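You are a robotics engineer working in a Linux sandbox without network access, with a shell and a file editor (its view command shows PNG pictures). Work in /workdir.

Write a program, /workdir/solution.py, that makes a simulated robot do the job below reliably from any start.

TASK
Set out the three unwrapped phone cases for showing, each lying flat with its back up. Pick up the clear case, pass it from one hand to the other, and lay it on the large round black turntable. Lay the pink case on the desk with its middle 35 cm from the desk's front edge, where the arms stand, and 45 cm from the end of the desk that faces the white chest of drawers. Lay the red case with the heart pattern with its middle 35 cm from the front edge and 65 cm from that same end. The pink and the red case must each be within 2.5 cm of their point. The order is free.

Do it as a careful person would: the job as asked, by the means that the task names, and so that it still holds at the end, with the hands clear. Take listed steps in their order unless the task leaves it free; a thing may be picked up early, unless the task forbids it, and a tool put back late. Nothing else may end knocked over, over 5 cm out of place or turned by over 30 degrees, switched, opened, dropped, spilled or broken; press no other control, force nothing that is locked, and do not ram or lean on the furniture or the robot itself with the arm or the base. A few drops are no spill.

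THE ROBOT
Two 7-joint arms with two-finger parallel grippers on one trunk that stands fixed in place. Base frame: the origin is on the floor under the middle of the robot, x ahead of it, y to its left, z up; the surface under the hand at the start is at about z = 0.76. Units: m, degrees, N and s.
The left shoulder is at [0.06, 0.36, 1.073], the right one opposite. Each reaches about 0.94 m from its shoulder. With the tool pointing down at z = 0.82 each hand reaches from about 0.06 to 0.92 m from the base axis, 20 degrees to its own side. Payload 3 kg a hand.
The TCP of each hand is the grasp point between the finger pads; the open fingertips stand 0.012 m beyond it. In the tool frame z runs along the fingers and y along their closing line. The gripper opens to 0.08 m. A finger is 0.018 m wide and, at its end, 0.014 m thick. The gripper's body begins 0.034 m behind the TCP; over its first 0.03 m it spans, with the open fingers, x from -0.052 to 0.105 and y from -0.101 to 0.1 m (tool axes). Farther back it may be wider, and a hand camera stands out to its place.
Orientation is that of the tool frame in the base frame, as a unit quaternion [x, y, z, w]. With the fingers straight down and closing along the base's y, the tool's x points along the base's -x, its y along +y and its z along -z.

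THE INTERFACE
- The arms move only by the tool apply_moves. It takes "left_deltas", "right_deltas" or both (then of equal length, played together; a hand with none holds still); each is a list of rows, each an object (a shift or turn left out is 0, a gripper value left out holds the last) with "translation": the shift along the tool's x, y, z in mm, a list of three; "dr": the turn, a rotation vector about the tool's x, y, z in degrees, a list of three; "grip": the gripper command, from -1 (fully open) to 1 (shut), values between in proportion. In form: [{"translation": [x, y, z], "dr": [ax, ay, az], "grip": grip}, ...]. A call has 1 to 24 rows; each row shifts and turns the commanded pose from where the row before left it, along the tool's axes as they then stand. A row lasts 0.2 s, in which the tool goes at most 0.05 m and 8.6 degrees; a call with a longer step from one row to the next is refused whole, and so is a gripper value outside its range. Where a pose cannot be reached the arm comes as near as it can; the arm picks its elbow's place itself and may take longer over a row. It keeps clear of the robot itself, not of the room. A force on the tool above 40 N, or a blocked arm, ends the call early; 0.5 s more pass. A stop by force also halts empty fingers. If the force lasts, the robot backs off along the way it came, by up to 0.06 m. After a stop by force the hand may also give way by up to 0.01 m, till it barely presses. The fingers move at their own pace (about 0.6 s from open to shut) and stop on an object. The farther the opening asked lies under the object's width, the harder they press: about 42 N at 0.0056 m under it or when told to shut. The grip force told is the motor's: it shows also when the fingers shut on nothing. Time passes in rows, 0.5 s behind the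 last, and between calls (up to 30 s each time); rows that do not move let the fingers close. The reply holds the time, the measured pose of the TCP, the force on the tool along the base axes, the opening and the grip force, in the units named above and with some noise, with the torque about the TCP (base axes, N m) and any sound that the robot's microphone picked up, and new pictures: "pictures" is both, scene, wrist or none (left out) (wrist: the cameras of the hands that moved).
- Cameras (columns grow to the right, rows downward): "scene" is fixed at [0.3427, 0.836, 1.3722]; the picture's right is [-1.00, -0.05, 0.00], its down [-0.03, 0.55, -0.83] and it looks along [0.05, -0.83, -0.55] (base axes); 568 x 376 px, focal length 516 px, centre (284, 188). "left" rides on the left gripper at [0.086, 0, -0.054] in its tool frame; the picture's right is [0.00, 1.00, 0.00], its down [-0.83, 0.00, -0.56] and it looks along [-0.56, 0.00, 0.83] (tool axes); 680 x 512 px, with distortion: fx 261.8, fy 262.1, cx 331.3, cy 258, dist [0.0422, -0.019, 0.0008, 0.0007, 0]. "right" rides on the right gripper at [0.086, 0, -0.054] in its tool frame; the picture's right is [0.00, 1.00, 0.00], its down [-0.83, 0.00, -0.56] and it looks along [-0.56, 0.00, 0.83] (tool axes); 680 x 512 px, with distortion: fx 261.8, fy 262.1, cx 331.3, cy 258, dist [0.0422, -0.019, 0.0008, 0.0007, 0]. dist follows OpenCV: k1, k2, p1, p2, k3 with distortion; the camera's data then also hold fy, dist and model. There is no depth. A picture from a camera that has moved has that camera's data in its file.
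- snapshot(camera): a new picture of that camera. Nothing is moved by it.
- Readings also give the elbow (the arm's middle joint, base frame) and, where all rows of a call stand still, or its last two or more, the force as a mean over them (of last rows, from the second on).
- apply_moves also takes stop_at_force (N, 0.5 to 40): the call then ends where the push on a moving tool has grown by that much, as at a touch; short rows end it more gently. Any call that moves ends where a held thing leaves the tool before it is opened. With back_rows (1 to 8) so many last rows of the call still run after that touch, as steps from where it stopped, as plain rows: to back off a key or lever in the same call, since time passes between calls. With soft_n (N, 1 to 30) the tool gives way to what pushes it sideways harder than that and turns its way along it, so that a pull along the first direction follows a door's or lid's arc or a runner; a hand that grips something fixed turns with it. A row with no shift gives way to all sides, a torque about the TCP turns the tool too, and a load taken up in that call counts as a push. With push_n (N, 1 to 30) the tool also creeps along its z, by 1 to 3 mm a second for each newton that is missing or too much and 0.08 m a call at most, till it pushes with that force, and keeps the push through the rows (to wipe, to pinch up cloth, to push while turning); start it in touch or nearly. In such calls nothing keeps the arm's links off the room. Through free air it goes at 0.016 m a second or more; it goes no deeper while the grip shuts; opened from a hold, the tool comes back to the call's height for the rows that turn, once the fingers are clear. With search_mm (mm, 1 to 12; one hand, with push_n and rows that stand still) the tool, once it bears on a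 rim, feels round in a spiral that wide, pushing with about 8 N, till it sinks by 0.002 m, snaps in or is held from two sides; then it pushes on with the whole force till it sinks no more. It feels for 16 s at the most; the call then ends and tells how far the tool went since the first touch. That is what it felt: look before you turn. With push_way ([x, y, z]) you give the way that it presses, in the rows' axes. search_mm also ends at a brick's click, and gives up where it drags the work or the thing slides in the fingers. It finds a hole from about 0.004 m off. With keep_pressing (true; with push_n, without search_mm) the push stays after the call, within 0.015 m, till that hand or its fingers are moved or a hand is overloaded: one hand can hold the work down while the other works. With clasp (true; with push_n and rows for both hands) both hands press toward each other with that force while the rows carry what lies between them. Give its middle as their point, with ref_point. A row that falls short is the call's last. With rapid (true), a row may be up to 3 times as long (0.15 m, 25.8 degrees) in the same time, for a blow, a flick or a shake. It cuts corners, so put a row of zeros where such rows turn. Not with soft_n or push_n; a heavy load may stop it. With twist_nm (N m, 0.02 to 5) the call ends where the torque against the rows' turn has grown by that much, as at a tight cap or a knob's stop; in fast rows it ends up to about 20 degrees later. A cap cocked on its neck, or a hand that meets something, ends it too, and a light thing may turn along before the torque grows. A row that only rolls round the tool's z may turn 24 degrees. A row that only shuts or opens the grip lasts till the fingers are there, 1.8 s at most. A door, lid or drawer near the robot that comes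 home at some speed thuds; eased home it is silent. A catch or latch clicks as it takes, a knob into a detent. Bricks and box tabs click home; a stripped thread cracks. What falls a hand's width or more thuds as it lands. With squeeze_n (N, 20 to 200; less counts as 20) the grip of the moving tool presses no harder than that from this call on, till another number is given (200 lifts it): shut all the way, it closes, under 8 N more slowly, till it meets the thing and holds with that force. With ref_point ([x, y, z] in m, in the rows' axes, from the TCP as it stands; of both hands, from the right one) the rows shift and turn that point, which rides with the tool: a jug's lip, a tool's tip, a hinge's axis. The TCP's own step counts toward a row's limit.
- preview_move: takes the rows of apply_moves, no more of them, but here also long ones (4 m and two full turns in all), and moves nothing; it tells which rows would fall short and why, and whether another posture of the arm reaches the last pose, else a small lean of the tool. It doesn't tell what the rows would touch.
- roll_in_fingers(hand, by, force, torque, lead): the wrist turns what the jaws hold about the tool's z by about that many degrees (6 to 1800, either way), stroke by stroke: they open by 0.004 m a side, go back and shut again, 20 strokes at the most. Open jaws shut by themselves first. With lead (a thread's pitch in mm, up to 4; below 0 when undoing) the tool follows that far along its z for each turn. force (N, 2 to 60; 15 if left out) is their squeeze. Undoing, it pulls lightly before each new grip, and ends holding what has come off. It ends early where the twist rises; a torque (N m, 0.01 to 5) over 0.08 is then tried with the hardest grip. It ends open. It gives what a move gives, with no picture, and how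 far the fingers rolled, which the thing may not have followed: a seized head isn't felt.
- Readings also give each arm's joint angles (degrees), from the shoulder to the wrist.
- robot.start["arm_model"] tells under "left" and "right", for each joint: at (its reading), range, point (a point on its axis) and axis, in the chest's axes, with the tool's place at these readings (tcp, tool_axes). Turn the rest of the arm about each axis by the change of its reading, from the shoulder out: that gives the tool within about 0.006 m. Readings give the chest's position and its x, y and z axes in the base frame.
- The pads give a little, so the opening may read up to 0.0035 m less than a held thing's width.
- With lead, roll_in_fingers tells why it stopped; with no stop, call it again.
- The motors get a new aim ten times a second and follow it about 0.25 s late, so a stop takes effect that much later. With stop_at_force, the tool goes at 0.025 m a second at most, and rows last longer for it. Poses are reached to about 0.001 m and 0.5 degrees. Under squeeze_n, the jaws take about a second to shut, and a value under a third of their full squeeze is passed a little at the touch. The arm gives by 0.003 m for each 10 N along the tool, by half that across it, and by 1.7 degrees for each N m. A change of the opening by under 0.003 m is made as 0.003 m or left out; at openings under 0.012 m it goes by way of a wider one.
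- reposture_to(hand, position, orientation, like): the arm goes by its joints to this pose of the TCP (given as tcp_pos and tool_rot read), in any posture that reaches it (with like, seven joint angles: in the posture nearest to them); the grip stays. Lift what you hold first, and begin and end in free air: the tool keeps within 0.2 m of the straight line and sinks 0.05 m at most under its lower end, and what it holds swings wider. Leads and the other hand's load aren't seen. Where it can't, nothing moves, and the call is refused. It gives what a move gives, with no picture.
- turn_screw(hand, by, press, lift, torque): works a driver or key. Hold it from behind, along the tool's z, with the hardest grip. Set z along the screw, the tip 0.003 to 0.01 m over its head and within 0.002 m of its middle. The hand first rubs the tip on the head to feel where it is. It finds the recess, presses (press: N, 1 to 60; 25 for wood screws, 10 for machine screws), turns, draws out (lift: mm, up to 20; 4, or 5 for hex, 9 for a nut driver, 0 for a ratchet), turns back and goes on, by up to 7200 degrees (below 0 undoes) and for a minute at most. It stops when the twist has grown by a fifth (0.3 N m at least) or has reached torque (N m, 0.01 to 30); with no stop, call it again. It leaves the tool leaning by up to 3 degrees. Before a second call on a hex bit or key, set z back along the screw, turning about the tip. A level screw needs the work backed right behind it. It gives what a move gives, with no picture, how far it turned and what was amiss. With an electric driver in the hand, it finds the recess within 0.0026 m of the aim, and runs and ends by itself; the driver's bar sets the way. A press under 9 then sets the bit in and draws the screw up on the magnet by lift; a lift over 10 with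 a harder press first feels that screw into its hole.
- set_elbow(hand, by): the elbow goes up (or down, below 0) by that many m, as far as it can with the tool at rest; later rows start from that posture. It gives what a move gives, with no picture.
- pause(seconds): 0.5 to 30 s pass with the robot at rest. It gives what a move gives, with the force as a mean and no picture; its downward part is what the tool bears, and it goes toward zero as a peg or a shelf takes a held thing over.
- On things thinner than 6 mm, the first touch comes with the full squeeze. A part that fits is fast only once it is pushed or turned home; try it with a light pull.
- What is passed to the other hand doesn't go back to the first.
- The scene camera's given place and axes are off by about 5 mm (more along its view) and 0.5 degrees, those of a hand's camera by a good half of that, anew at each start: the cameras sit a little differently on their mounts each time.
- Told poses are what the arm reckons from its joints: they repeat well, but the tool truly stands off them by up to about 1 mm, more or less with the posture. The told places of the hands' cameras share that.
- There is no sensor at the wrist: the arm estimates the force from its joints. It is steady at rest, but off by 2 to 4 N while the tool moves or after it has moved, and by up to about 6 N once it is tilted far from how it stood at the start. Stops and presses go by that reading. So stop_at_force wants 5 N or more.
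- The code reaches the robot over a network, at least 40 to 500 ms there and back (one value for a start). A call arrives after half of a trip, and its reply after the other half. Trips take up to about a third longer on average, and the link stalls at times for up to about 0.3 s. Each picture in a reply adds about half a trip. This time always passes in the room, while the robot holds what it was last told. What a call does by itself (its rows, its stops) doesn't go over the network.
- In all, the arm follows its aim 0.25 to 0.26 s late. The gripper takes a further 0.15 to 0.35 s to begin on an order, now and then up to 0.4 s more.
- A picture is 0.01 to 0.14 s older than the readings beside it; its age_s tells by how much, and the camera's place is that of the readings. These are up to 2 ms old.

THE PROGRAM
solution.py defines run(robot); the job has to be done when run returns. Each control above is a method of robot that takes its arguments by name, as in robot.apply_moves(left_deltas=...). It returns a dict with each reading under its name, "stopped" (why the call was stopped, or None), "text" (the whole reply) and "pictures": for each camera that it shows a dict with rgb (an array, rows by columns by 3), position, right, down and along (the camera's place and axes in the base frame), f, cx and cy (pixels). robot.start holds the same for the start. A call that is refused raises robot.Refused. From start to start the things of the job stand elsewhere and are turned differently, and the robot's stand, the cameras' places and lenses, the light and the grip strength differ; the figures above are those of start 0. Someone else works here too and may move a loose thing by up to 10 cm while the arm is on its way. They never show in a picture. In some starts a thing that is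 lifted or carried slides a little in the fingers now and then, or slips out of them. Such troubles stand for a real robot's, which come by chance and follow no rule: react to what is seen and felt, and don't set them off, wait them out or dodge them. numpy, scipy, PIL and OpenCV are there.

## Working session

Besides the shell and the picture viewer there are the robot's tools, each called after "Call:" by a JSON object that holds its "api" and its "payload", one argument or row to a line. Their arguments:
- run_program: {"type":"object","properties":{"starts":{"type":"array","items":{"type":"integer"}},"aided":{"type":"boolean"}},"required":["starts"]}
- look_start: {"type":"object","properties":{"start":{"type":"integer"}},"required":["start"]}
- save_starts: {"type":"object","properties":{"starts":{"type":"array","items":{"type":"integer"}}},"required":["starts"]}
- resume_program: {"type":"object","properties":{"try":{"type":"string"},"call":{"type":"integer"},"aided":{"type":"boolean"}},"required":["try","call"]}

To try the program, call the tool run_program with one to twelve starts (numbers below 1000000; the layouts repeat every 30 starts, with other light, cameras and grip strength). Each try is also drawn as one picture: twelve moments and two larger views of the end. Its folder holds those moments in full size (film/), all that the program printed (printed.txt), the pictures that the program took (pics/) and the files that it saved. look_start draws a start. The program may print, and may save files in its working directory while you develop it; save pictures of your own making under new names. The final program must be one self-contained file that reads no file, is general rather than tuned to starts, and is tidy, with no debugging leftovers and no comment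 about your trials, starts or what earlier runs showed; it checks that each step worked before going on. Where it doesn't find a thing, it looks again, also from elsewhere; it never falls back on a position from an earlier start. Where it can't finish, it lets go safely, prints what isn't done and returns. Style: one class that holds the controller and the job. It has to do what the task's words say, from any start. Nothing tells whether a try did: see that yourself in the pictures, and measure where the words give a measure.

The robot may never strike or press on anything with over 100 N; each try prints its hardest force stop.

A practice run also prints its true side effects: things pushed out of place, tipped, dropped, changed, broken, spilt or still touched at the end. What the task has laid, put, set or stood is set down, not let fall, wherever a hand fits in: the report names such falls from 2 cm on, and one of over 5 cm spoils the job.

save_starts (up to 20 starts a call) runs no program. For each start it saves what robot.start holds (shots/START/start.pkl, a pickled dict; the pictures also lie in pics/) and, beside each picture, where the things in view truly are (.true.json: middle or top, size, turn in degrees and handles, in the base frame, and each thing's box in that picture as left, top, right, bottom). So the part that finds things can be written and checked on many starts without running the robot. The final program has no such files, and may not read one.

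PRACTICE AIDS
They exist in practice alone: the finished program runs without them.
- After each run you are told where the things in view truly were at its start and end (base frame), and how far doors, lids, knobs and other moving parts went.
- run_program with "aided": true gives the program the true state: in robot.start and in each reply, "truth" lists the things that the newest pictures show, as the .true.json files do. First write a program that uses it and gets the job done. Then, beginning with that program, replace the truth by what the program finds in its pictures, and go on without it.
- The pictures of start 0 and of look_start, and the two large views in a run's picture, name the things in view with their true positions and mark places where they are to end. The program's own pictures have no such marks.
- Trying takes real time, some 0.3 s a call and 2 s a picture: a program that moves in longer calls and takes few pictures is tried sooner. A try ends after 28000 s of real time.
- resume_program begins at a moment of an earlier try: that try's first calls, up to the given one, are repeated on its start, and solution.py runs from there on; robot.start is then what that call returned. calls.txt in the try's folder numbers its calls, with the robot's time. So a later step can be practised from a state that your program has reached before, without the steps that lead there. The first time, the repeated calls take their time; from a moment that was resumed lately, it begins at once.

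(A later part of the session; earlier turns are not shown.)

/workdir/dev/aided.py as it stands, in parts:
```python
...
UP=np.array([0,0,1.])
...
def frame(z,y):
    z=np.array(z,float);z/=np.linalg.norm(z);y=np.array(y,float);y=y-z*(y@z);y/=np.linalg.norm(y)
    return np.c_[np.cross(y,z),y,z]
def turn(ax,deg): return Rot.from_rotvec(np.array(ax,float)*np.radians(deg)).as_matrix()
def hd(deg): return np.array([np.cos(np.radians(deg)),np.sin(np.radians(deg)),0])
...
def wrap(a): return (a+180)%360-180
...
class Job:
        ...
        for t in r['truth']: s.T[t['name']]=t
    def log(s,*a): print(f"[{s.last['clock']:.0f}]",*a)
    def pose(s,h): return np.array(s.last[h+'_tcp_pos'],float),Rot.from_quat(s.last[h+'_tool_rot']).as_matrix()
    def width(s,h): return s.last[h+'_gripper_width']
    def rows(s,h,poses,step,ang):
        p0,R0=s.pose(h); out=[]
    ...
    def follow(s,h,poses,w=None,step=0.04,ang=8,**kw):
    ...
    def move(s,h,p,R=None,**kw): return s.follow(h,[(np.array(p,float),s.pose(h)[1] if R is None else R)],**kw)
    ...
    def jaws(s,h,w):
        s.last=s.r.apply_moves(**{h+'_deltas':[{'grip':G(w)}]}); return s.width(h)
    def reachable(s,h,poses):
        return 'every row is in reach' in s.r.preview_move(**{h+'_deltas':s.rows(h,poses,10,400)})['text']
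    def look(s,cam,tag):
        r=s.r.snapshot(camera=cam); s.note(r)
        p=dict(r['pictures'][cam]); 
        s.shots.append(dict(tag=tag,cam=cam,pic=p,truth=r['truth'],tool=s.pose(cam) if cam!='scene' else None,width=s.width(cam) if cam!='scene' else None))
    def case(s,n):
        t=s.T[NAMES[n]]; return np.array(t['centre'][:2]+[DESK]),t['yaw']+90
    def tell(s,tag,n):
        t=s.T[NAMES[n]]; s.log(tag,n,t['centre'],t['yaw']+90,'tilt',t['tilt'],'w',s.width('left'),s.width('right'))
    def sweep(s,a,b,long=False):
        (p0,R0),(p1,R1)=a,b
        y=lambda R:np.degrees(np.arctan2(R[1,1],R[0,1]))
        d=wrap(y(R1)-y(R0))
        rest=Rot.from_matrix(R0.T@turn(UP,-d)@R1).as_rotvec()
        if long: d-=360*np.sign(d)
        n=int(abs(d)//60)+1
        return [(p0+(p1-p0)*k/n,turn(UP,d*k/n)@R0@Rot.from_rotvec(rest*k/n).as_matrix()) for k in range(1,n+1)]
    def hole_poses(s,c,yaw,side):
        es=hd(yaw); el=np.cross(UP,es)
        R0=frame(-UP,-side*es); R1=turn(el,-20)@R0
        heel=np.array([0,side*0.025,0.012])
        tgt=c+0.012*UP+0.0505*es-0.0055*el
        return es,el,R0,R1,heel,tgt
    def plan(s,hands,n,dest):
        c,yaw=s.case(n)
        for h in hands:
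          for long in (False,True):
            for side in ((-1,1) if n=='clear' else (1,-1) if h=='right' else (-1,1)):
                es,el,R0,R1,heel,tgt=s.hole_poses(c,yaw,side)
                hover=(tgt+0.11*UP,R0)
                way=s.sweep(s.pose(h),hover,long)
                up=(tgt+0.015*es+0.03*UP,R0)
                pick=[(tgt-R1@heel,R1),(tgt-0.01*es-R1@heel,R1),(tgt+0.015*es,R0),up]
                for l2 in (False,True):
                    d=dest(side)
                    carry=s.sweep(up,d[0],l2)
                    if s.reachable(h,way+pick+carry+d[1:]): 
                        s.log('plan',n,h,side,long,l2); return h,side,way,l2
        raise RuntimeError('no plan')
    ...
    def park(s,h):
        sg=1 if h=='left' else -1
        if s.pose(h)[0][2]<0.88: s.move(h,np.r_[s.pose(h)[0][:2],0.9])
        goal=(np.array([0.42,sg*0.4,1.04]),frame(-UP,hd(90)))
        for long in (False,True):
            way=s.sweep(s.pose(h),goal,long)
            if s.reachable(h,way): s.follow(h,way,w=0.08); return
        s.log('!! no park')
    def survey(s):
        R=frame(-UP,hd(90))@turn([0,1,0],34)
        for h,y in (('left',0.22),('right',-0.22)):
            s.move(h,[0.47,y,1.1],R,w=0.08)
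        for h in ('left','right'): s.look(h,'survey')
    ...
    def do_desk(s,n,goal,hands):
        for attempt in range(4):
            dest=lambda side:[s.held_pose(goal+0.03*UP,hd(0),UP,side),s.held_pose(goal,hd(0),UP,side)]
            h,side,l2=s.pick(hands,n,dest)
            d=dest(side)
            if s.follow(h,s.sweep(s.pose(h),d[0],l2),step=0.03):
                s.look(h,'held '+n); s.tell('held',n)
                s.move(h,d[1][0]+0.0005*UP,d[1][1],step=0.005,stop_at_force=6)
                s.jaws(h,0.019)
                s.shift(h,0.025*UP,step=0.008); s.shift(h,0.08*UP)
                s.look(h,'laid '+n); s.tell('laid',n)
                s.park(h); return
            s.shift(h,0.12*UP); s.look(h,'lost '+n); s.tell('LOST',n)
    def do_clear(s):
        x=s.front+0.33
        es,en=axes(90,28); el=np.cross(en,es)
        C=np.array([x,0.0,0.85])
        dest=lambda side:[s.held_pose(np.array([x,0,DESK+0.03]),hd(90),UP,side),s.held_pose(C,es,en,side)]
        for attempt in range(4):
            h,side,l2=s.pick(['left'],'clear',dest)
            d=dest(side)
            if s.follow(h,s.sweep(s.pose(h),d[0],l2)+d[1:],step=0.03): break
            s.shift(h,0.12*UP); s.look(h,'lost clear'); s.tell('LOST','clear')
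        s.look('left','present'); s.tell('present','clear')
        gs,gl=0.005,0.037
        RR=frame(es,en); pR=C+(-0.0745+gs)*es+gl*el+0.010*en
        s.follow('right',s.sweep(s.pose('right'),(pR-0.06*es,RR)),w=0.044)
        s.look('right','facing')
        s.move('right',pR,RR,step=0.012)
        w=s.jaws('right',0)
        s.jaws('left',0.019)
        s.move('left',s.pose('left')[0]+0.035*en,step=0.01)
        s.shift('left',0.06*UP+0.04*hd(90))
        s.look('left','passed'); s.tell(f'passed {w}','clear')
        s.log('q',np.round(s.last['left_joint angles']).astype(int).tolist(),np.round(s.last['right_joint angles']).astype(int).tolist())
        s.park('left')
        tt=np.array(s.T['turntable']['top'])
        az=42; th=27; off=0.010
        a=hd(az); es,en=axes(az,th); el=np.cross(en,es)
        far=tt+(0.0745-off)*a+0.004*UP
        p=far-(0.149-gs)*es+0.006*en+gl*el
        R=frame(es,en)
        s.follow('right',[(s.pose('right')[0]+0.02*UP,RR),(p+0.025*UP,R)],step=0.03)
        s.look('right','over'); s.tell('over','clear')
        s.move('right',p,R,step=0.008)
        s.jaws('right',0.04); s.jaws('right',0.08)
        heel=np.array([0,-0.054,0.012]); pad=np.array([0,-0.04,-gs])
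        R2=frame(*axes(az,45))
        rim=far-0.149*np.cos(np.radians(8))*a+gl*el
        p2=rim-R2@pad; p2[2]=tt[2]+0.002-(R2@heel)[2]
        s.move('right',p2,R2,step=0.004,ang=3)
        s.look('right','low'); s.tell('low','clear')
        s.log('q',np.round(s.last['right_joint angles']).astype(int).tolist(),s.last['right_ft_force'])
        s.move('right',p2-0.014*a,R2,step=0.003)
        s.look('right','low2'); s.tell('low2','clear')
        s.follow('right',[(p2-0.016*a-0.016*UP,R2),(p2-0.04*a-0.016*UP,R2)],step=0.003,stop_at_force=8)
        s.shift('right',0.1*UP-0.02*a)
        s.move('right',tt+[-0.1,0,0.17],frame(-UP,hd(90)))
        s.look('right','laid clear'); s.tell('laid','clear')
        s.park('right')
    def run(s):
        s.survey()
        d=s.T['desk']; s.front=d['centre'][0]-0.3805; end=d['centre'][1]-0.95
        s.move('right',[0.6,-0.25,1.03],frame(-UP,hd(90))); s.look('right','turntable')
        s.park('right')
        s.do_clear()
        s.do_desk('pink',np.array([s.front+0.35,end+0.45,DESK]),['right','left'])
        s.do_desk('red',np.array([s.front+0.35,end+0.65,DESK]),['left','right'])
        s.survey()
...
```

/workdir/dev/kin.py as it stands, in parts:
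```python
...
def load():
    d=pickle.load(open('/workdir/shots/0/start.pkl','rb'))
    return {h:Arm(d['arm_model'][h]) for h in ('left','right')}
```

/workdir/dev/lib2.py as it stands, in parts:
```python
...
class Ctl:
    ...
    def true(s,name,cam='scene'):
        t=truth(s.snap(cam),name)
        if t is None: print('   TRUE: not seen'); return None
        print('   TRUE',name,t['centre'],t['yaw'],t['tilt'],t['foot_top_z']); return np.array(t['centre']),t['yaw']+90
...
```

```bash
cd /workdir && cat dev/kin.py dev/mont.py && ls shots/0 shots/0/pics && cat shots/0/pics/*left*.json | head -150
```

```text
import numpy as np, pickle
from scipy.spatial.transform import Rotation as Rot
class Arm:
    def __init__(s,m,chest=np.array([0,0,1.0731])):
        s.at=np.array(m['at']); s.rng=np.array(m['range']); s.pt=np.array(m['point'])+chest
        s.ax=np.array(m['axis']); s.ax/=np.linalg.norm(s.ax,axis=1)[:,None]
        s.tcp=np.array(m['tcp'])+chest; s.R=Rot.from_matrix(np.array(m['tool_axes']).T).as_matrix()
    def fk(s,q):
        R=np.eye(3);t=np.zeros(3);P=[];A=[]
        for i in range(7):
            p=R@s.pt[i]+t;a=R@s.ax[i];P.append(p);A.append(a)
            Q=Rot.from_rotvec(a*np.radians(q[i]-s.at[i])).as_matrix()
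            R=Q@R;t=Q@(t-p)+p
        return R@s.tcp+t,R@s.R,np.array(P),np.array(A)
    def ik(s,p,R,q0,it=80,bias=None):
        q=np.array(q0,float); mid=s.rng.mean(1); half=(s.rng[:,1]-s.rng[:,0])/2
        for k in range(it):
            pp,RR,P,A=s.fk(q)
            e=np.r_[p-pp,0.3*Rot.from_matrix(R@RR.T).as_rotvec()]
            J=np.vstack([np.cross(A,pp-P).T,0.3*A.T])
            Ji=J.T@np.linalg.inv(J@J.T+1e-4*np.eye(6))
            u=(q-mid)/half
            dq=Ji@e+(np.eye(7)-Ji@J)@(-0.15*u**3*(k<it-10))
            dq=np.degrees(dq); dq*=min(1,15/np.abs(dq).max())
            q=np.clip(q+dq,s.rng[:,0]+1,s.rng[:,1]-1)
        return q,np.linalg.norm(e)
def load():
    d=pickle.load(open('/workdir/shots/0/start.pkl','rb'))
    return {h:Arm(d['arm_model'][h]) for h in ('left','right')}
import sys
from PIL import Image
out=sys.argv[1]; cols=int(sys.argv[2]); sc=float(sys.argv[3]); fs=sys.argv[4:]
ims=[Image.open(f).convert('RGB') for f in fs]
ims=[i.resize((int(i.width*sc),int(i.height*sc)),Image.LANCZOS) for i in ims]
W=max(i.width for i in ims);H=max(i.height for i in ims)
M=Image.new('RGB',(W*cols,H*((len(ims)+cols-1)//cols)))
for k,i in enumerate(ims): M.paste(i,((k%cols)*W,(k//cols)*H))
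M.save(out)
shots/0:
pics
start.pkl

shots/0/pics:
000_left.json
000_left.png
000_left.true.json
000_right.json
000_right.png
000_right.true.json
000_scene.json
000_scene.png
000_scene.true.json
{"position": [0.5152, 0.3196, 1.0829], "right": [0.0018, 1.0, -0.0012], "down": [0.8264, -0.0008, 0.563], "along": [0.563, -0.002, -0.8264], "f": 261.8, "cx": 331.3, "cy": 258.0, "fy": 262.1, "dist": [0.0422, -0.019, 0.0008, 0.0007, 0], "model": "radial", "age_s": 0.108}{"time_s": 0.0, "things": [{"name": "clear argyle phone case", "centre": [0.33, 0.045, 0.766], "size": [0.086, 0.149, 0.012], "yaw": -90.0, "tilt": 0, "foot_top_z": [0.76, 0.772]}, {"name": "turntable", "top": [0.76, -0.195, 0.799], "size": [0.14, 0.14], "yaw": -90.0}, {"name": "pink argyle phone case", "centre": [0.394, -0.061, 0.766], "size": [0.086, 0.149, 0.012], "yaw": -90.0, "tilt": 0, "foot_top_z": [0.76, 0.772]}, {"name": "right side of the desk", "top": [0.59, -0.05, 0.76], "size": [0.21, 0.23], "yaw": -90.0}, {"name": "red heart phone case", "centre": [0.379, 0.254, 0.766], "size": [0.086, 0.149, 0.012], "yaw": -90.0, "tilt": 0, "foot_top_z": [0.76, 0.772], "box": [201, -24, 302, -9]}, {"name": "desk", "centre": [0.571, 0.45, 0.38], "size": [1.9, 0.761, 0.76], "yaw": -90.0, "tilt": 0, "foot_top_z": [0.0, 0.76], "box": [-35, -4, 700, 351]}, {"name": "microfibre cloth", "centre": [0.544, -0.252, 0.761], "corners": [[0.616, -0.317, 0.761], [0.605, -0.18, 0.761], [0.468, -0.186, 0.761], [0.479, -0.324, 0.761]], "top_z": 0.763, "own_corners": [[0.468, -0.186, 0.761], [0.479, -0.324, 0.761], [0.616, -0.317, 0.761], [0.605, -0.18, 0.761]], "lies_open": 1.0}, {"name": "spray pump", "centre": [0.525, -0.435, 0.891], "handles": [[0.525, -0.435, 0.898]], "moves": "slides", "axis": [0.0, 0.0, -1.0], "now": -0.0, "shut_open":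 [0.0, 0.006]}, {"name": "printer 7 key", "centre": [0.666, -0.358, 0.813], "handles": [[0.666, -0.358, 0.816]], "moves": "slides", "axis": [0.0, 0.0, -1.0], "now": -0.0, "shut_open": [0.0, 0.002]}, {"name": "turntable power key", "centre": [0.682, -0.195, 0.776], "handles": [[0.68, -0.195, 0.776]], "moves": "slides", "axis": [1.0, 0.0, 0.0], "now": -0.0, "shut_open": [0.0, 0.002]}, {"name": "printer 4 key", "centre": [0.691, -0.358, 0.813], "handles": [[0.691, -0.358, 0.816]], "moves": "slides", "axis": [0.0, 0.0, -1.0], "now": -0.0, "shut_open": [0.0, 0.002]}, {"name": "printer 8 key", "centre": [0.666, -0.386, 0.813], "handles": [[0.666, -0.386, 0.816]], "moves": "slides", "axis": [0.0, 0.0, -1.0], "now": -0.0, "shut_open": [0.0, 0.002]}, {"name": "printer 1 key", "centre": [0.716, -0.358, 0.813], "handles": [[0.716, -0.358, 0.816]], "moves": "slides", "axis": [0.0, 0.0, -1.0], "now": -0.0, "shut_open": [0.0, 0.002]}, {"name": "printer 5 key", "centre": [0.691, -0.386, 0.813], "handles": [[0.691, -0.386, 0.816]], "moves": "slides", "axis": [0.0, 0.0, -1.0], "now": -0.0, "shut_open": [0.0, 0.002]}, {"name": "screen cleaner spray", "centre": [0.525, -0.435, 0.819], "size": [0.04, 0.04, 0.118], "yaw": -90.0, "tilt": 0, "foot_top_z": [0.76, 0.878]}, {"name": "printer 9 key", "centre": [0.666, -0.414, 0.813], "handles": [[0.666, -0.414, 0.816]], "moves": "slides", "axis": [0.0, 0.0, -1.0], "now": -0.0, "shut_open": [0.0, 0.002]}]}
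```

```bash
cd /workdir && ls runs/012_start3 runs/012_start3/pics && cat runs/012_start3/printed.txt && python3 - <<'E'
import pickle
d=pickle.load(open('shots/0/start.pkl','rb'))
print(d.keys())
import pprint
pprint.pprint(d['arm_model'])
print(d['text'][:3000])
E
```

```text
runs/012_start3:
calls.txt
film
film.png
pics
printed.txt
shots.pkl
solution.py

runs/012_start3/pics:
000_left.json
000_left.png
000_right.json
000_right.png
000_scene.json
000_scene.png
003_left.json
003_left.png
004_right.json
004_right.png
007_right.json
007_right.png
013_left.json
013_left.png
015_left.json
015_left.png
025_left.json
025_left.png
028_right.json
028_right.png
036_left.json
036_left.png
041_right.json
041_right.png
047_right.json
047_right.png
049_right.json
049_right.png
054_right.json
054_right.png
060_right.json
060_right.png
063_right.json
063_right.png
073_right.json
073_right.png
079_right.json
079_right.png
086_left.json
086_left.png
089_left.json
089_left.png
099_left.json
099_left.png
105_left.json
105_left.png
112_left.json
112_left.png
113_right.json
113_right.png
[9] plan clear left -1 False False
[24] pick clear depth 4.4 tip 0.7605 True w 0.0132 q [32, 15, 11, 160, -30, 5, 105]
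[29] present clear [0.521, 0.004, 0.858] 90.0 tilt 30 w 0.0132 0.0799
[42] passed 0.0109 clear [0.521, 0.004, 0.858] 89.0 tilt 29 w 0.0192 0.0109
[42] q [-55, 28, 75, 140, -1, 23, 17] [35, 15, -13, 138, 97, 58, -58]
[48] over clear [0.76, -0.147, 0.866] 41.0 tilt 28 w 0.0799 0.0109
[55] low clear [0.76, -0.146, 0.813] 40.0 tilt 6 w 0.0799 0.0799
[55] q [34, 35, -15, 110, 112, 22, -33] [0.1, 0.0, -1.7]
[58] low2 clear [0.76, -0.145, 0.805] 40.0 tilt 0 w 0.0799 0.0799
[66] laid clear [0.76, -0.145, 0.805] 40.0 tilt 0 w 0.0799 0.0799
[69] plan pink right 1 False False
[85] pick pink depth 3.5 tip 0.762 True w 0.0132 q [30, 19, -2, 152, 4, 9, -66]
[89] held pink [0.539, 0.002, 0.798] 0.0 tilt 2 w 0.0799 0.0132
[96] laid pink [0.537, 0.0, 0.766] 0.0 tilt 0 w 0.0799 0.019
[102] !! right [ 0.4232 -0.4009  1.039 ] err [ 3.2 -0.9 -1. ] 0.2 F [1.0, 1.2, -1.6] q [11, -32, -17, 153, -10, 58, 2] w 0.0799 None
[102] plan red left -1 False False
[118] pick red depth 4.2 tip 0.7606 True w 0.0132 q [-33, 28, 44, 149, -63, 22, -21]
[122] held red [0.54, 0.199, 0.799] -1.0 tilt 2 w 0.0132 0.0799
[129] laid red [0.537, 0.2, 0.766] 0.0 tilt 0 w 0.019 0.0799
dict_keys(['stopped', 'text', 'clock', 'left_tcp_pos', 'left_tool_rot', 'left_ft_force', 'left_wrist_torque', 'left_gripper_width', 'left_grasp_force', 'left_joint angles', 'left_elbow', 'right_tcp_pos', 'right_tool_rot', 'right_ft_force', 'right_wrist_torque', 'right_gripper_width', 'right_grasp_force', 'right_joint angles', 'right_elbow', 'chest position', 'chest axes', 'pictures', 'arm_model'])
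{'left': {'at': [5.4, 1.52, -1.13, 123.21, 0.08, 55.22, 4.19],
          'axis': [[0.0, 0.0, -1.0],
                   [0.0941, 0.9956, 0.0],
                   [-0.0264, 0.0025, -0.9996],
                   [0.0744, 0.9972, 0.0005],
                   [-0.8196, 0.0609, 0.5697],
                   [0.0737, 0.9973, -0.0006],
                   [-0.0009, 0.0006, 1.0]],
          'point': [[0.06, 0.36, 0.0],
                    [0.06, 0.36, 0.0],
                    [0.0684, 0.3592, 0.3159],
                    [0.1506, 0.3531, 0.3137],
                    [0.5122, 0.3262, 0.1627],
                    [0.5122, 0.3262, 0.1627],
                    [0.6, 0.3196, 0.0558]],
          'range': [[-164.0, 164.0],
                    [-99.0, 99.0],
                    [-164.0, 164.0],
                    [6.0, 174.0],
                    [-164.0, 164.0],
                    [-33.0, 179.0],
                    [-209.0, 119.0]],
          'slides': [False, False, False, False, False, False, False],
          'tcp': [0.6001, 0.3195, -0.0442],
          'tool_axes': [[-1.0, 0.0005, -0.0009],
                        [0.0006, 1.0, -0.0006],
                        [0.0009, -0.0006, -1.0]]},
 'right': {'at': [9.83, 1.99, 4.96, 130.27, -0.23, 47.74, 14.93],
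           'axis': [[0.0, 0.0, 1.0],
                    [-0.1707, 0.9853, 0.0],
                    [0.0342, 0.0059, 0.9994],
                    [-0.2552, 0.9669, 0.003],
                    [0.7152, 0.1908, -0.6724],
                    [-0.2578, 0.9662, 0.0001],
                    [0.0002, 0.0001, -1.0]],
           'point': [[0.06, -0.36, 0.0],
                     [0.06, -0.36, 0.0],
                     [0.0708, -0.3581, 0.3158],
                     [0.1505, -0.3371, 0.313],
                     [0.4788, -0.2498, 0.1158],
                     [0.4788, -0.2498, 0.1158],
                     [0.5639, -0.2271, 0.0089]],
           'range': [[-164.0, 164.0],
                     [-99.0, 99.0],
                     [-164.0, 164.0],
                     [6.0, 174.0],
                     [-164.0, 164.0],
                     [-33.0, 179.0],
                     [-209.0, 119.0]],
           'slides': [False, False, False, False, False, False, False],
           'tcp': [0.5639, -0.2271, -0.0911],
           'tool_axes': [[-1.0, -0.0001, -0.0002],
                         [-0.0001, 1.0, 0.0001],
                         [0.0002, 0.0001, -1.0]]}}
clock: 0.0
left_tcp_pos: [0.6003, 0.3196, 1.0287]
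left_tool_rot: [0.0, 1.0, 0.0, 0.001]
left_ft_force: [0.0, 0.0, 0.0]
left_wrist_torque: [0.0, 0.0, 0.0]
left_gripper_width: 0.0799
left_grasp_force: 0.1
left_joint angles: [5.4, 1.5, -1.1, 123.2, 0.1, 55.2, 4.2]
left_elbow: [0.151, 0.3528, 1.3868]
right_tcp_pos: [0.5639, -0.2273, 0.982]
right_tool_rot: [0.0, 1.0, 0.0, 0.0]
right_ft_force: [0.0, 0.0, 0.0]
right_wrist_torque: [0.0, 0.0, 0.0]
right_gripper_width: 0.0799
right_grasp_force: 0.2
right_joint angles: [9.8, 2.0, 5.0, 130.3, -0.2, 47.7, 14.9]
right_elbow: [0.1501, -0.3371, 1.3859]
chest position: [-0.0002, 0.0, 1.0731]
chest axes: [[1.0, -0.0002, 0.0], [0.0002, 1.0, 0.0], [0.0, 0.0, 1.0]]
```

```bash
cd /workdir/runs/012_start3/pics && python3 /workdir/dev/mont.py /workdir/dev/o.png 3 1 003_left.png 004_right.png 007_right.png 013_left.png 015_left.png 025_left.png
```

```text
(no output)
```

View /workdir/dev/o.png

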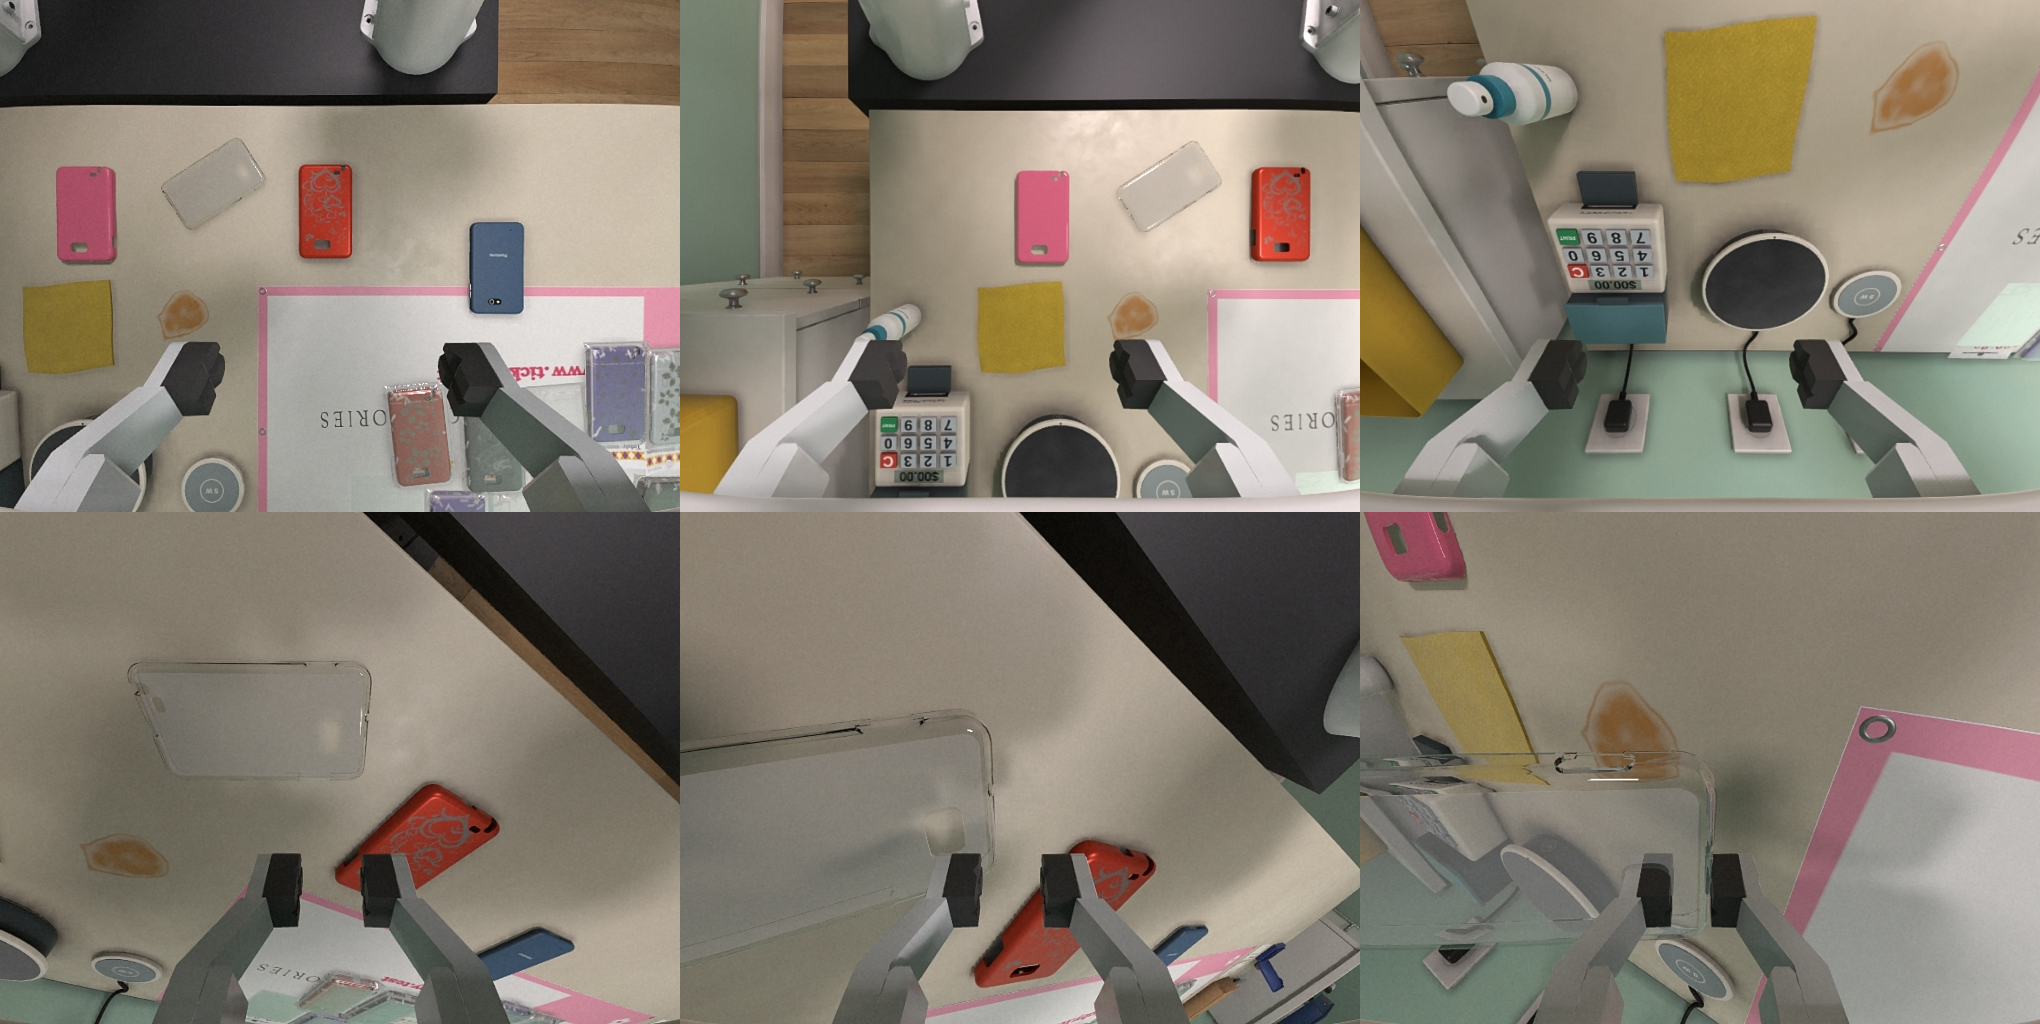

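```bash
cd /workdir && python3 - <<'E'
import json,glob
seen={}
for s in (0,1,3):
  for f in glob.glob(f'shots/{s}/pics/*.true.json'):
    for t in json.load(open(f))['things']:
        if any(k in t['name'] for k in ('chest','drawer','spray','printer','lamp','monitor','box','bag')) and 'key' not in t['name'] and 'size' in t: seen[(s,t['name'])]={k:t[k] for k in t if k in('centre','top','size','foot_top_z')}
for k,v in sorted(seen.items()): print(k,v)
E
python3 - <<'E'
s=open('/workdir/dev/aided.py').read()
s=s.replace('''    def plan(s,hands,n,dest):''','''    def q7(s,h,p,R):
        sg=1 if h=='right' else -1
        az=np.degrees(np.arctan2(p[1]+sg*0.36,p[0]-0.06))
        psi=np.degrees(np.arctan2(R[1,1],R[0,1]))-90
        return sg*az,wrap(sg*(az-psi)+45)-45
    def travel(s,h,p,R,like=None):
        if like is None:
            q1,q7=s.q7(h,p,R); like=[q1,10,0,140,0,35,q7]
        try: s.last=s.r.reposture_to(hand=h,position=[float(v) for v in p],orientation=Rot.from_matrix(R).as_quat().tolist(),like=[float(v) for v in like])
        except s.r.Refused as e:
            s.log('!! refused',h,np.round(p,3),str(e)[:200]); return False
        pp,RR=s.pose(h); e=np.linalg.norm(pp-p)
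        if e>0.002 or s.last['stopped']: s.log('!! travel',h,round(e,4),s.last['stopped'])
        return True
    def q(s,h): return np.round(s.last[h+'_joint angles']).astype(int).tolist()
    def swing(s,h,a,b):
        (p0,R0),(p1,R1)=a,b
        sg=1 if h=='right' else -1
        a0,k0=s.q7(h,p0,R0); a1,k1=s.q7(h,p1,R1)
        d=sg*((a1-a0)-(k1-k0))
        rest=Rot.from_matrix(R0.T@turn(UP,-d)@R1).as_rotvec()
        n=int(abs(d)//45)+1
        return [(p0+(p1-p0)*k/n,turn(UP,d*k/n)@R0@Rot.from_rotvec(rest*k/n).as_matrix()) for k in range(1,n+1)]
    def plan(s,hands,n,dest):
        c,yaw=s.case(n)
        for h in hands:
            opts=[]
            for side in (1,-1):
                es,el,R0,R1,heel,tgt=s.hole_poses(c,yaw,side)
                m=min(164-abs(s.q7(h,*P)[1]+45) for P in [(tgt,R0),dest(side)[0]])
                opts.append((min(m,45)-0.001*side*(1 if h=='left' else -1),side))
            for m,side in sorted(opts,reverse=True):
                es,el,R0,R1,heel,tgt=s.hole_poses(c,yaw,side)
                if s.pose(h)[0][2]<0.93: s.move(h,np.r_[s.pose(h)[0][:2],0.95])
                if not s.travel(h,tgt+0.18*UP,R0): continue
                up=(tgt+0.015*es+0.03*UP,R0)
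                pick=[(tgt+0.11*UP,R0),(tgt-R1@heel,R1),(tgt-0.01*es-R1@heel,R1),(tgt+0.015*es,R0),up]
                d=dest(side)
                if s.reachable(h,pick+s.swing(h,up,d[0])+d[1:]):
                    s.log('plan',n,h,side,round(m),s.q(h)); return h,side,[pick[0]],False
                s.log('!! unreachable',n,h,side,round(m),s.q(h))
            s.park(h)
        raise RuntimeError('no plan')
    def plan_old(s,hands,n,dest):''')
s=s.replace('''        if s.pose(h)[0][2]<0.88: s.move(h,np.r_[s.pose(h)[0][:2],0.9])
        goal=(np.array([0.42,sg*0.4,1.04]),frame(-UP,hd(90)))
        for long in (False,True):
            way=s.sweep(s.pose(h),goal,long)
            if s.reachable(h,way): s.follow(h,way,w=0.08); return
        s.log('!! no park')''','''        if s.pose(h)[0][2]<0.98: s.move(h,np.r_[s.pose(h)[0][:2],1.0])
        s.travel(h,np.array([0.52,sg*0.42,1.08]),frame(-UP,hd(90)))''')
s=s.replace("s.move(h,[0.47,y,1.1],R,w=0.08)","s.travel(h,np.array([0.47,y,1.1]),R); s.jaws(h,0.08)")
s=s.replace("s.follow(h,s.sweep(s.pose(h),d[0],l2),step=0.03)","s.follow(h,s.swing(h,s.pose(h),d[0]),step=0.03)")
s=s.replace("s.follow(h,s.sweep(s.pose(h),d[0],l2)+d[1:],step=0.03)","s.follow(h,s.swing(h,s.pose(h),d[0])+d[1:],step=0.03)")
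s=s.replace("s.follow('right',s.sweep(s.pose('right'),(pR-0.06*es,RR)),w=0.044)","s.travel('right',pR-0.10*es+0.08*UP,RR,[35,15,-13,138,97,58,-58]); s.move('right',pR-0.06*es,RR,w=0.044)")
s=s.replace('''        s.park('left')
        tt=''','''        s.move('left',np.r_[s.pose('left')[0][:2],1.0])
        s.travel('left',np.array([s.front+0.38,0.2,1.05]),turn(UP,-55)@frame(-UP,hd(90))); s.look('left','tt2')
        tt=''')
s=s.replace('''        s.look('right','laid clear'); s.tell('laid','clear')
''','''        s.look('right','laid clear'); s.tell('laid','clear'); s.park('left')
''')
s=s.replace("s.move('right',[0.6,-0.25,1.03],frame(-UP,hd(90)))","s.travel('right',np.array([0.6,-0.25,1.03]),frame(-UP,hd(90)))")
s=s.replace("s.move('right',tt+[-0.1,0,0.17],frame(-UP,hd(90)))","s.move('right',np.r_[s.pose('right')[0][:2],0.98]); s.travel('right',tt+[-0.07,0,0.17],frame(-UP,hd(90)))")
s=s.replace("        s.look('right','low'); s.tell('low','clear')\n        s.log('q',np.round(s.last['right_joint angles']).astype(int).tolist(),s.last['right_ft_force'])\n","")
s=s.replace("        s.look('right','low2'); s.tell('low2','clear')\n","")
s=s.replace("        s.log('q',np.round(s.last['left_joint angles']).astype(int).tolist(),np.round(s.last['right_joint angles']).astype(int).tolist())\n","")
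# write the log to a file, print only alarms
s=s.replace('''    def log(s,*a): print(f"[{s.last['clock']:.0f}]",*a)''','''    def log(s,*a):
        t=' '.join(str(x) for x in (f"[{s.last['clock']:.0f}]",)+a); open('log.txt','a').write(t+'\\n')
        if '!!' in t or 'LOST' in t or 'MOVED' in t or 'retry' in t: print(t[:220])''')
open('/workdir/dev/aided2.py','w').write(s)
E
cp dev/aided2.py solution.py
```

```text
(0, 'screen cleaner spray') {'centre': [0.525, -0.435, 0.819], 'size': [0.04, 0.04, 0.118], 'foot_top_z': [0.76, 0.878]}
(1, 'screen cleaner spray') {'centre': [0.575, -0.435, 0.819], 'size': [0.04, 0.04, 0.118], 'foot_top_z': [0.76, 0.878]}
(3, 'screen cleaner spray') {'centre': [0.525, -0.385, 0.819], 'size': [0.04, 0.04, 0.118], 'foot_top_z': [0.76, 0.878]}
```

Call:
{"api": "run_program", "payload": {
  "starts": [1,2],
  "aided": true
}}

```text
start 1: the program ran to its end; ended at 162 s after 98 calls; force stops 0; side effects: none; picture: runs/013_start1/film.png
truly, at the start (base frame, m): clear argyle phone case middle [0.322, 0.034, 0.766], turned 81.0 degrees; turntable top [0.81, -0.195, 0.799], turned -90.0 degrees; pink argyle phone case middle [0.316, -0.138, 0.766], turned -90.0 degrees; right side of the desk top [0.64, -0.05, 0.76], turned -90.0 degrees; red heart phone case middle [0.35, 0.226, 0.766], turned -90.0 degrees; desk middle [0.621, 0.45, 0.38], turned -90.0 degrees; spray pump middle [0.575, -0.435, 0.891], slid to -0.0 (shut 0.0, open 0.006); microfibre cloth middle [0.594, -0.252, 0.761], its own corners [[0.518, -0.186, 0.761], [0.529, -0.324, 0.761], [0.666, -0.317, 0.761], [0.655, -0.18, 0.761]], 100% lying open; red flower phone case middle [0.766, 0.308, 0.767], turned -84.0 degrees; red flower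 case bag middle [0.763, 0.307, 0.767]; screen cleaner spray middle [0.575, -0.435, 0.819], turned -90.0 degrees; volume up key middle [0.543, 0.431, 0.764], slid to -0.0 (shut 0.0, open 0.001); volume down key middle [0.531, 0.431, 0.764], slid to -0.0 (shut 0.0, open 0.001); printer 7 key middle [0.716, -0.358, 0.813], slid to -0.0 (shut 0.0, open 0.002); black dragon phone case middle [0.776, 0.423, 0.767], turned -87.0 degrees; black dragon case bag middle [0.774, 0.423, 0.766]
truly, at the end (base frame, m): clear argyle phone case middle [0.808, -0.197, 0.805], turned -50.0 degrees; turntable top [0.81, -0.195, 0.799], turned -90.0 degrees; pink argyle phone case middle [0.588, -0.05, 0.766], turned -90.0 degrees; right side of the desk top [0.64, -0.05, 0.76], turned -90.0 degrees; red heart phone case middle [0.588, 0.148, 0.766], turned -90.0 degrees; desk middle [0.621, 0.45, 0.38], turned -90.0 degrees; spray pump middle [0.575, -0.435, 0.891], slid to -0.0 (shut 0.0, open 0.006); microfibre cloth middle [0.594, -0.252, 0.761], its own corners [[0.518, -0.186, 0.761], [0.529, -0.324, 0.761], [0.666, -0.317, 0.761], [0.655, -0.18, 0.761]], 100% lying open; screen cleaner spray middle [0.575, -0.435, 0.819], turned -90.0 degrees; printer 7 key middle [0.716, -0.358, 0.813], slid to -0.0 (shut 0.0, open 0.002); printer 8 key middle [0.716, -0.386, 0.813], slid to -0.0 (shut 0.0, open 0.002); turntable power key middle [0.732, -0.195, 0.776], slid to -0.0 (shut 0.0, open 0.002); printer 4 key middle [0.741, -0.358, 0.813], slid to -0.0 (shut 0.0, open 0.002); phone middle [0.5, 0.472, 0.765], turned -90.0 degrees; printer 9 key middle [0.716, -0.414, 0.813], slid to -0.0 (shut 0.0, open 0.002); printer 5 key middle [0.741, -0.386, 0.813], slid to -0.0 (shut 0.0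, open 0.002)
truly, parts that move: spray pump slides from 0 (shut) to 6 (open) mm: -0 at the start, -0 to -0 on the way, -0 at the end; volume up key slides from 0 (shut) to 1 (open) mm: -0 at the start, -0 to -0 on the way, -0 at the end; volume down key slides from 0 (shut) to 1 (open) mm: -0 at the start, -0 to -0 on the way, -0 at the end; printer 7 key slides from 0 (shut) to 2 (open) mm: -0 at the start, -0 to -0 on the way, -0 at the end; printer 8 key slides from 0 (shut) to 2 (open) mm: -0 at the start, -0 to -0 on the way, -0 at the end; turntable power key slides from 0 (shut) to 2 (open) mm: -0 at the start, -0 to -0 on the way, -0 at the end; printer 4 key slides from 0 (shut) to 2 (open) mm: -0 at the start, -0 to -0 on the way, -0 at the end; printer 9 key slides from 0 (shut) to 2 (open) mm: -0 at the start, -0 to -0 on the way, -0 at the end

start 2: the program ran to its end; ended at 146 s after 98 calls; force stops 0; side effects: none; picture: runs/013_start2/film.png
truly, at the start (base frame, m): clear argyle phone case middle [0.335, 0.032, 0.766], turned -83.0 degrees; turntable top [0.76, -0.195, 0.799], turned -90.0 degrees; pink argyle phone case middle [0.324, -0.122, 0.766], turned -90.0 degrees; right side of the desk top [0.59, -0.05, 0.76], turned -90.0 degrees; red heart phone case middle [0.381, 0.233, 0.766], turned -90.0 degrees; desk middle [0.571, 0.45, 0.38], turned -90.0 degrees; printer 7 key middle [0.666, -0.358, 0.813], slid to -0.0 (shut 0.0, open 0.002); spray pump middle [0.525, -0.435, 0.891], slid to -0.0 (shut 0.0, open 0.006); printer 4 key middle [0.691, -0.358, 0.813], slid to -0.0 (shut 0.0, open 0.002); printer 8 key middle [0.666, -0.386, 0.813], slid to -0.0 (shut 0.0, open 0.002); printer 5 key middle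 [0.691, -0.386, 0.813], slid to -0.0 (shut 0.0, open 0.002); printer 1 key middle [0.716, -0.358, 0.813], slid to -0.0 (shut 0.0, open 0.002); printer 9 key middle [0.666, -0.414, 0.813], slid to -0.0 (shut 0.0, open 0.002); printer 2 key middle [0.716, -0.386, 0.813], slid to -0.0 (shut 0.0, open 0.002); printer 6 key middle [0.691, -0.414, 0.813], slid to -0.0 (shut 0.0, open 0.002); microfibre cloth middle [0.544, -0.252, 0.761], its own corners [[0.468, -0.186, 0.761], [0.479, -0.324, 0.761], [0.616, -0.317, 0.761], [0.605, -0.18, 0.761]], 100% lying open
truly, at the end (base frame, m): clear argyle phone case middle [0.758, -0.198, 0.805], turned -49.0 degrees; turntable top [0.76, -0.195, 0.799], turned -90.0 degrees; pink argyle phone case middle [0.537, -0.049, 0.766], turned -90.0 degrees; right side of the desk top [0.59, -0.05, 0.76], turned -90.0 degrees; red heart phone case middle [0.537, 0.15, 0.766], turned -90.0 degrees; desk middle [0.571, 0.45, 0.38], turned -90.0 degrees; spray pump middle [0.525, -0.435, 0.891], slid to -0.0 (shut 0.0, open 0.006); microfibre cloth middle [0.544, -0.252, 0.761], its own corners [[0.468, -0.186, 0.761], [0.479, -0.324, 0.761], [0.616, -0.317, 0.761], [0.605, -0.18, 0.761]], 100% lying open; screen cleaner spray middle [0.525, -0.435, 0.819], turned -90.0 degrees; printer 7 key middle [0.666, -0.358, 0.813], slid to -0.0 (shut 0.0, open 0.002); printer 8 key middle [0.666, -0.386, 0.813], slid to -0.0 (shut 0.0, open 0.002); printer 4 key middle [0.691, -0.358, 0.813], slid to -0.0 (shut 0.0, open 0.002); turntable power key middle [0.682, -0.195, 0.776], slid to -0.0 (shut 0.0, open 0.002); printer 9 key middle [0.666, -0.414, 0.813], slid to -0.0 (shut 0.0, open 0.002); printer 5 key middle [0.691, -0.386, 0.813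], slid to -0.0 (shut 0.0, open 0.002); printer 1 key middle [0.716, -0.358, 0.813], slid to -0.0 (shut 0.0, open 0.002)
truly, parts that move: printer 7 key slides from 0 (shut) to 2 (open) mm: -0 at the start, -0 to -0 on the way, -0 at the end; spray pump slides from 0 (shut) to 6 (open) mm: -0 at the start, -0 to -0 on the way, -0 at the end; printer 4 key slides from 0 (shut) to 2 (open) mm: -0 at the start, -0 to -0 on the way, -0 at the end; printer 8 key slides from 0 (shut) to 2 (open) mm: -0 at the start, -0 to -0 on the way, -0 at the end; printer 5 key slides from 0 (shut) to 2 (open) mm: -0 at the start, -0 to -0 on the way, -0 at the end; printer 1 key slides from 0 (shut) to 2 (open) mm: -0 at the start, -0 to -0 on the way, -0 at the end; printer 9 key slides from 0 (shut) to 2 (open) mm: -0 at the start, -0 to -0 on the way, -0 at the end; printer 2 key slides from 0 (shut) to 2 (open) mm: -0 at the start, -0 to -0 on the way, -0 at the end
```

```bash
cd /workdir && cat runs/013_start1/log.txt runs/013_start2/log.txt
```

```text
[14] plan clear left 1 45 [55, -18, 1, 158, 0, 40, -43]
[29] pick clear depth 3.2 tip 0.7615 True w 0.0136 q [65, 16, -5, 159, 14, 6, -52]
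[35] present clear [0.57, 0.002, 0.856] 90.0 tilt 28 w 0.0133 0.08
[48] passed 0.011 clear [0.57, 0.004, 0.858] 90.0 tilt 29 w 0.0191 0.011
[58] over clear [0.81, -0.195, 0.865] 42.0 tilt 28 w 0.0191 0.011
[77] laid clear [0.808, -0.197, 0.805] 40.0 tilt 0 w 0.0191 0.08
[86] plan pink right 1 45 [34, -19, 1, 158, 0, 40, -55]
[101] pick pink depth 3.6 tip 0.7618 True w 0.0133 q [10, 18, 16, 155, -33, 9, -32]
[106] held pink [0.589, -0.051, 0.797] 0.0 tilt 0 w 0.0191 0.0133
[113] laid pink [0.588, -0.05, 0.766] 0.0 tilt 0 w 0.0191 0.0194
[121] plan red left -1 45 [22, -20, 0, 160, 0, 40, -68]
[136] pick red depth 3.6 tip 0.7618 True w 0.0133 q [-1, 18, 15, 156, -33, 8, -44]
[140] held red [0.591, 0.149, 0.795] 0.0 tilt 1 w 0.0133 0.0194
[148] laid red [0.588, 0.148, 0.766] 0.0 tilt 0 w 0.0194 0.0194
[14] plan clear left -1 45 [39, -4, 6, 143, 0, 41, -38]
[27] pick clear depth 3.3 tip 0.7608 True w 0.0137 q [28, 24, 12, 141, -18, 16, -26]
[32] present clear [0.52, 0.003, 0.855] 90.0 tilt 28 w 0.0137 0.0799
[45] passed 0.0112 clear [0.52, 0.003, 0.856] 89.0 tilt 29 w 0.0194 0.0108
[52] over clear [0.76, -0.197, 0.866] 41.0 tilt 28 w 0.0194 0.0108
[70] laid clear [0.758, -0.198, 0.805] 41.0 tilt 0 w 0.0194 0.0799
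[78] plan pink right 1 45 [36, -16, 0, 156, 0, 40, -53]
[92] pick pink depth 3.7 tip 0.7621 True w 0.0133 q [13, 19, 16, 152, -31, 10, -32]
[96] held pink [0.541, -0.05, 0.795] 0.0 tilt 0 w 0.0194 0.0133
[102] laid pink [0.537, -0.049, 0.766] 0.0 tilt 0 w 0.0194 0.0194
[109] plan red left -1 45 [18, -15, 2, 155, 0, 40, -70]
[123] pick red depth 3.7 tip 0.7621 True w 0.0133 q [-8, 20, 20, 151, -34, 12, -46]
[126] held red [0.541, 0.151, 0.796] 0.0 tilt 0 w 0.0133 0.0194
[133] laid red [0.537, 0.15, 0.766] 0.0 tilt 0 w 0.0194 0.0194
```

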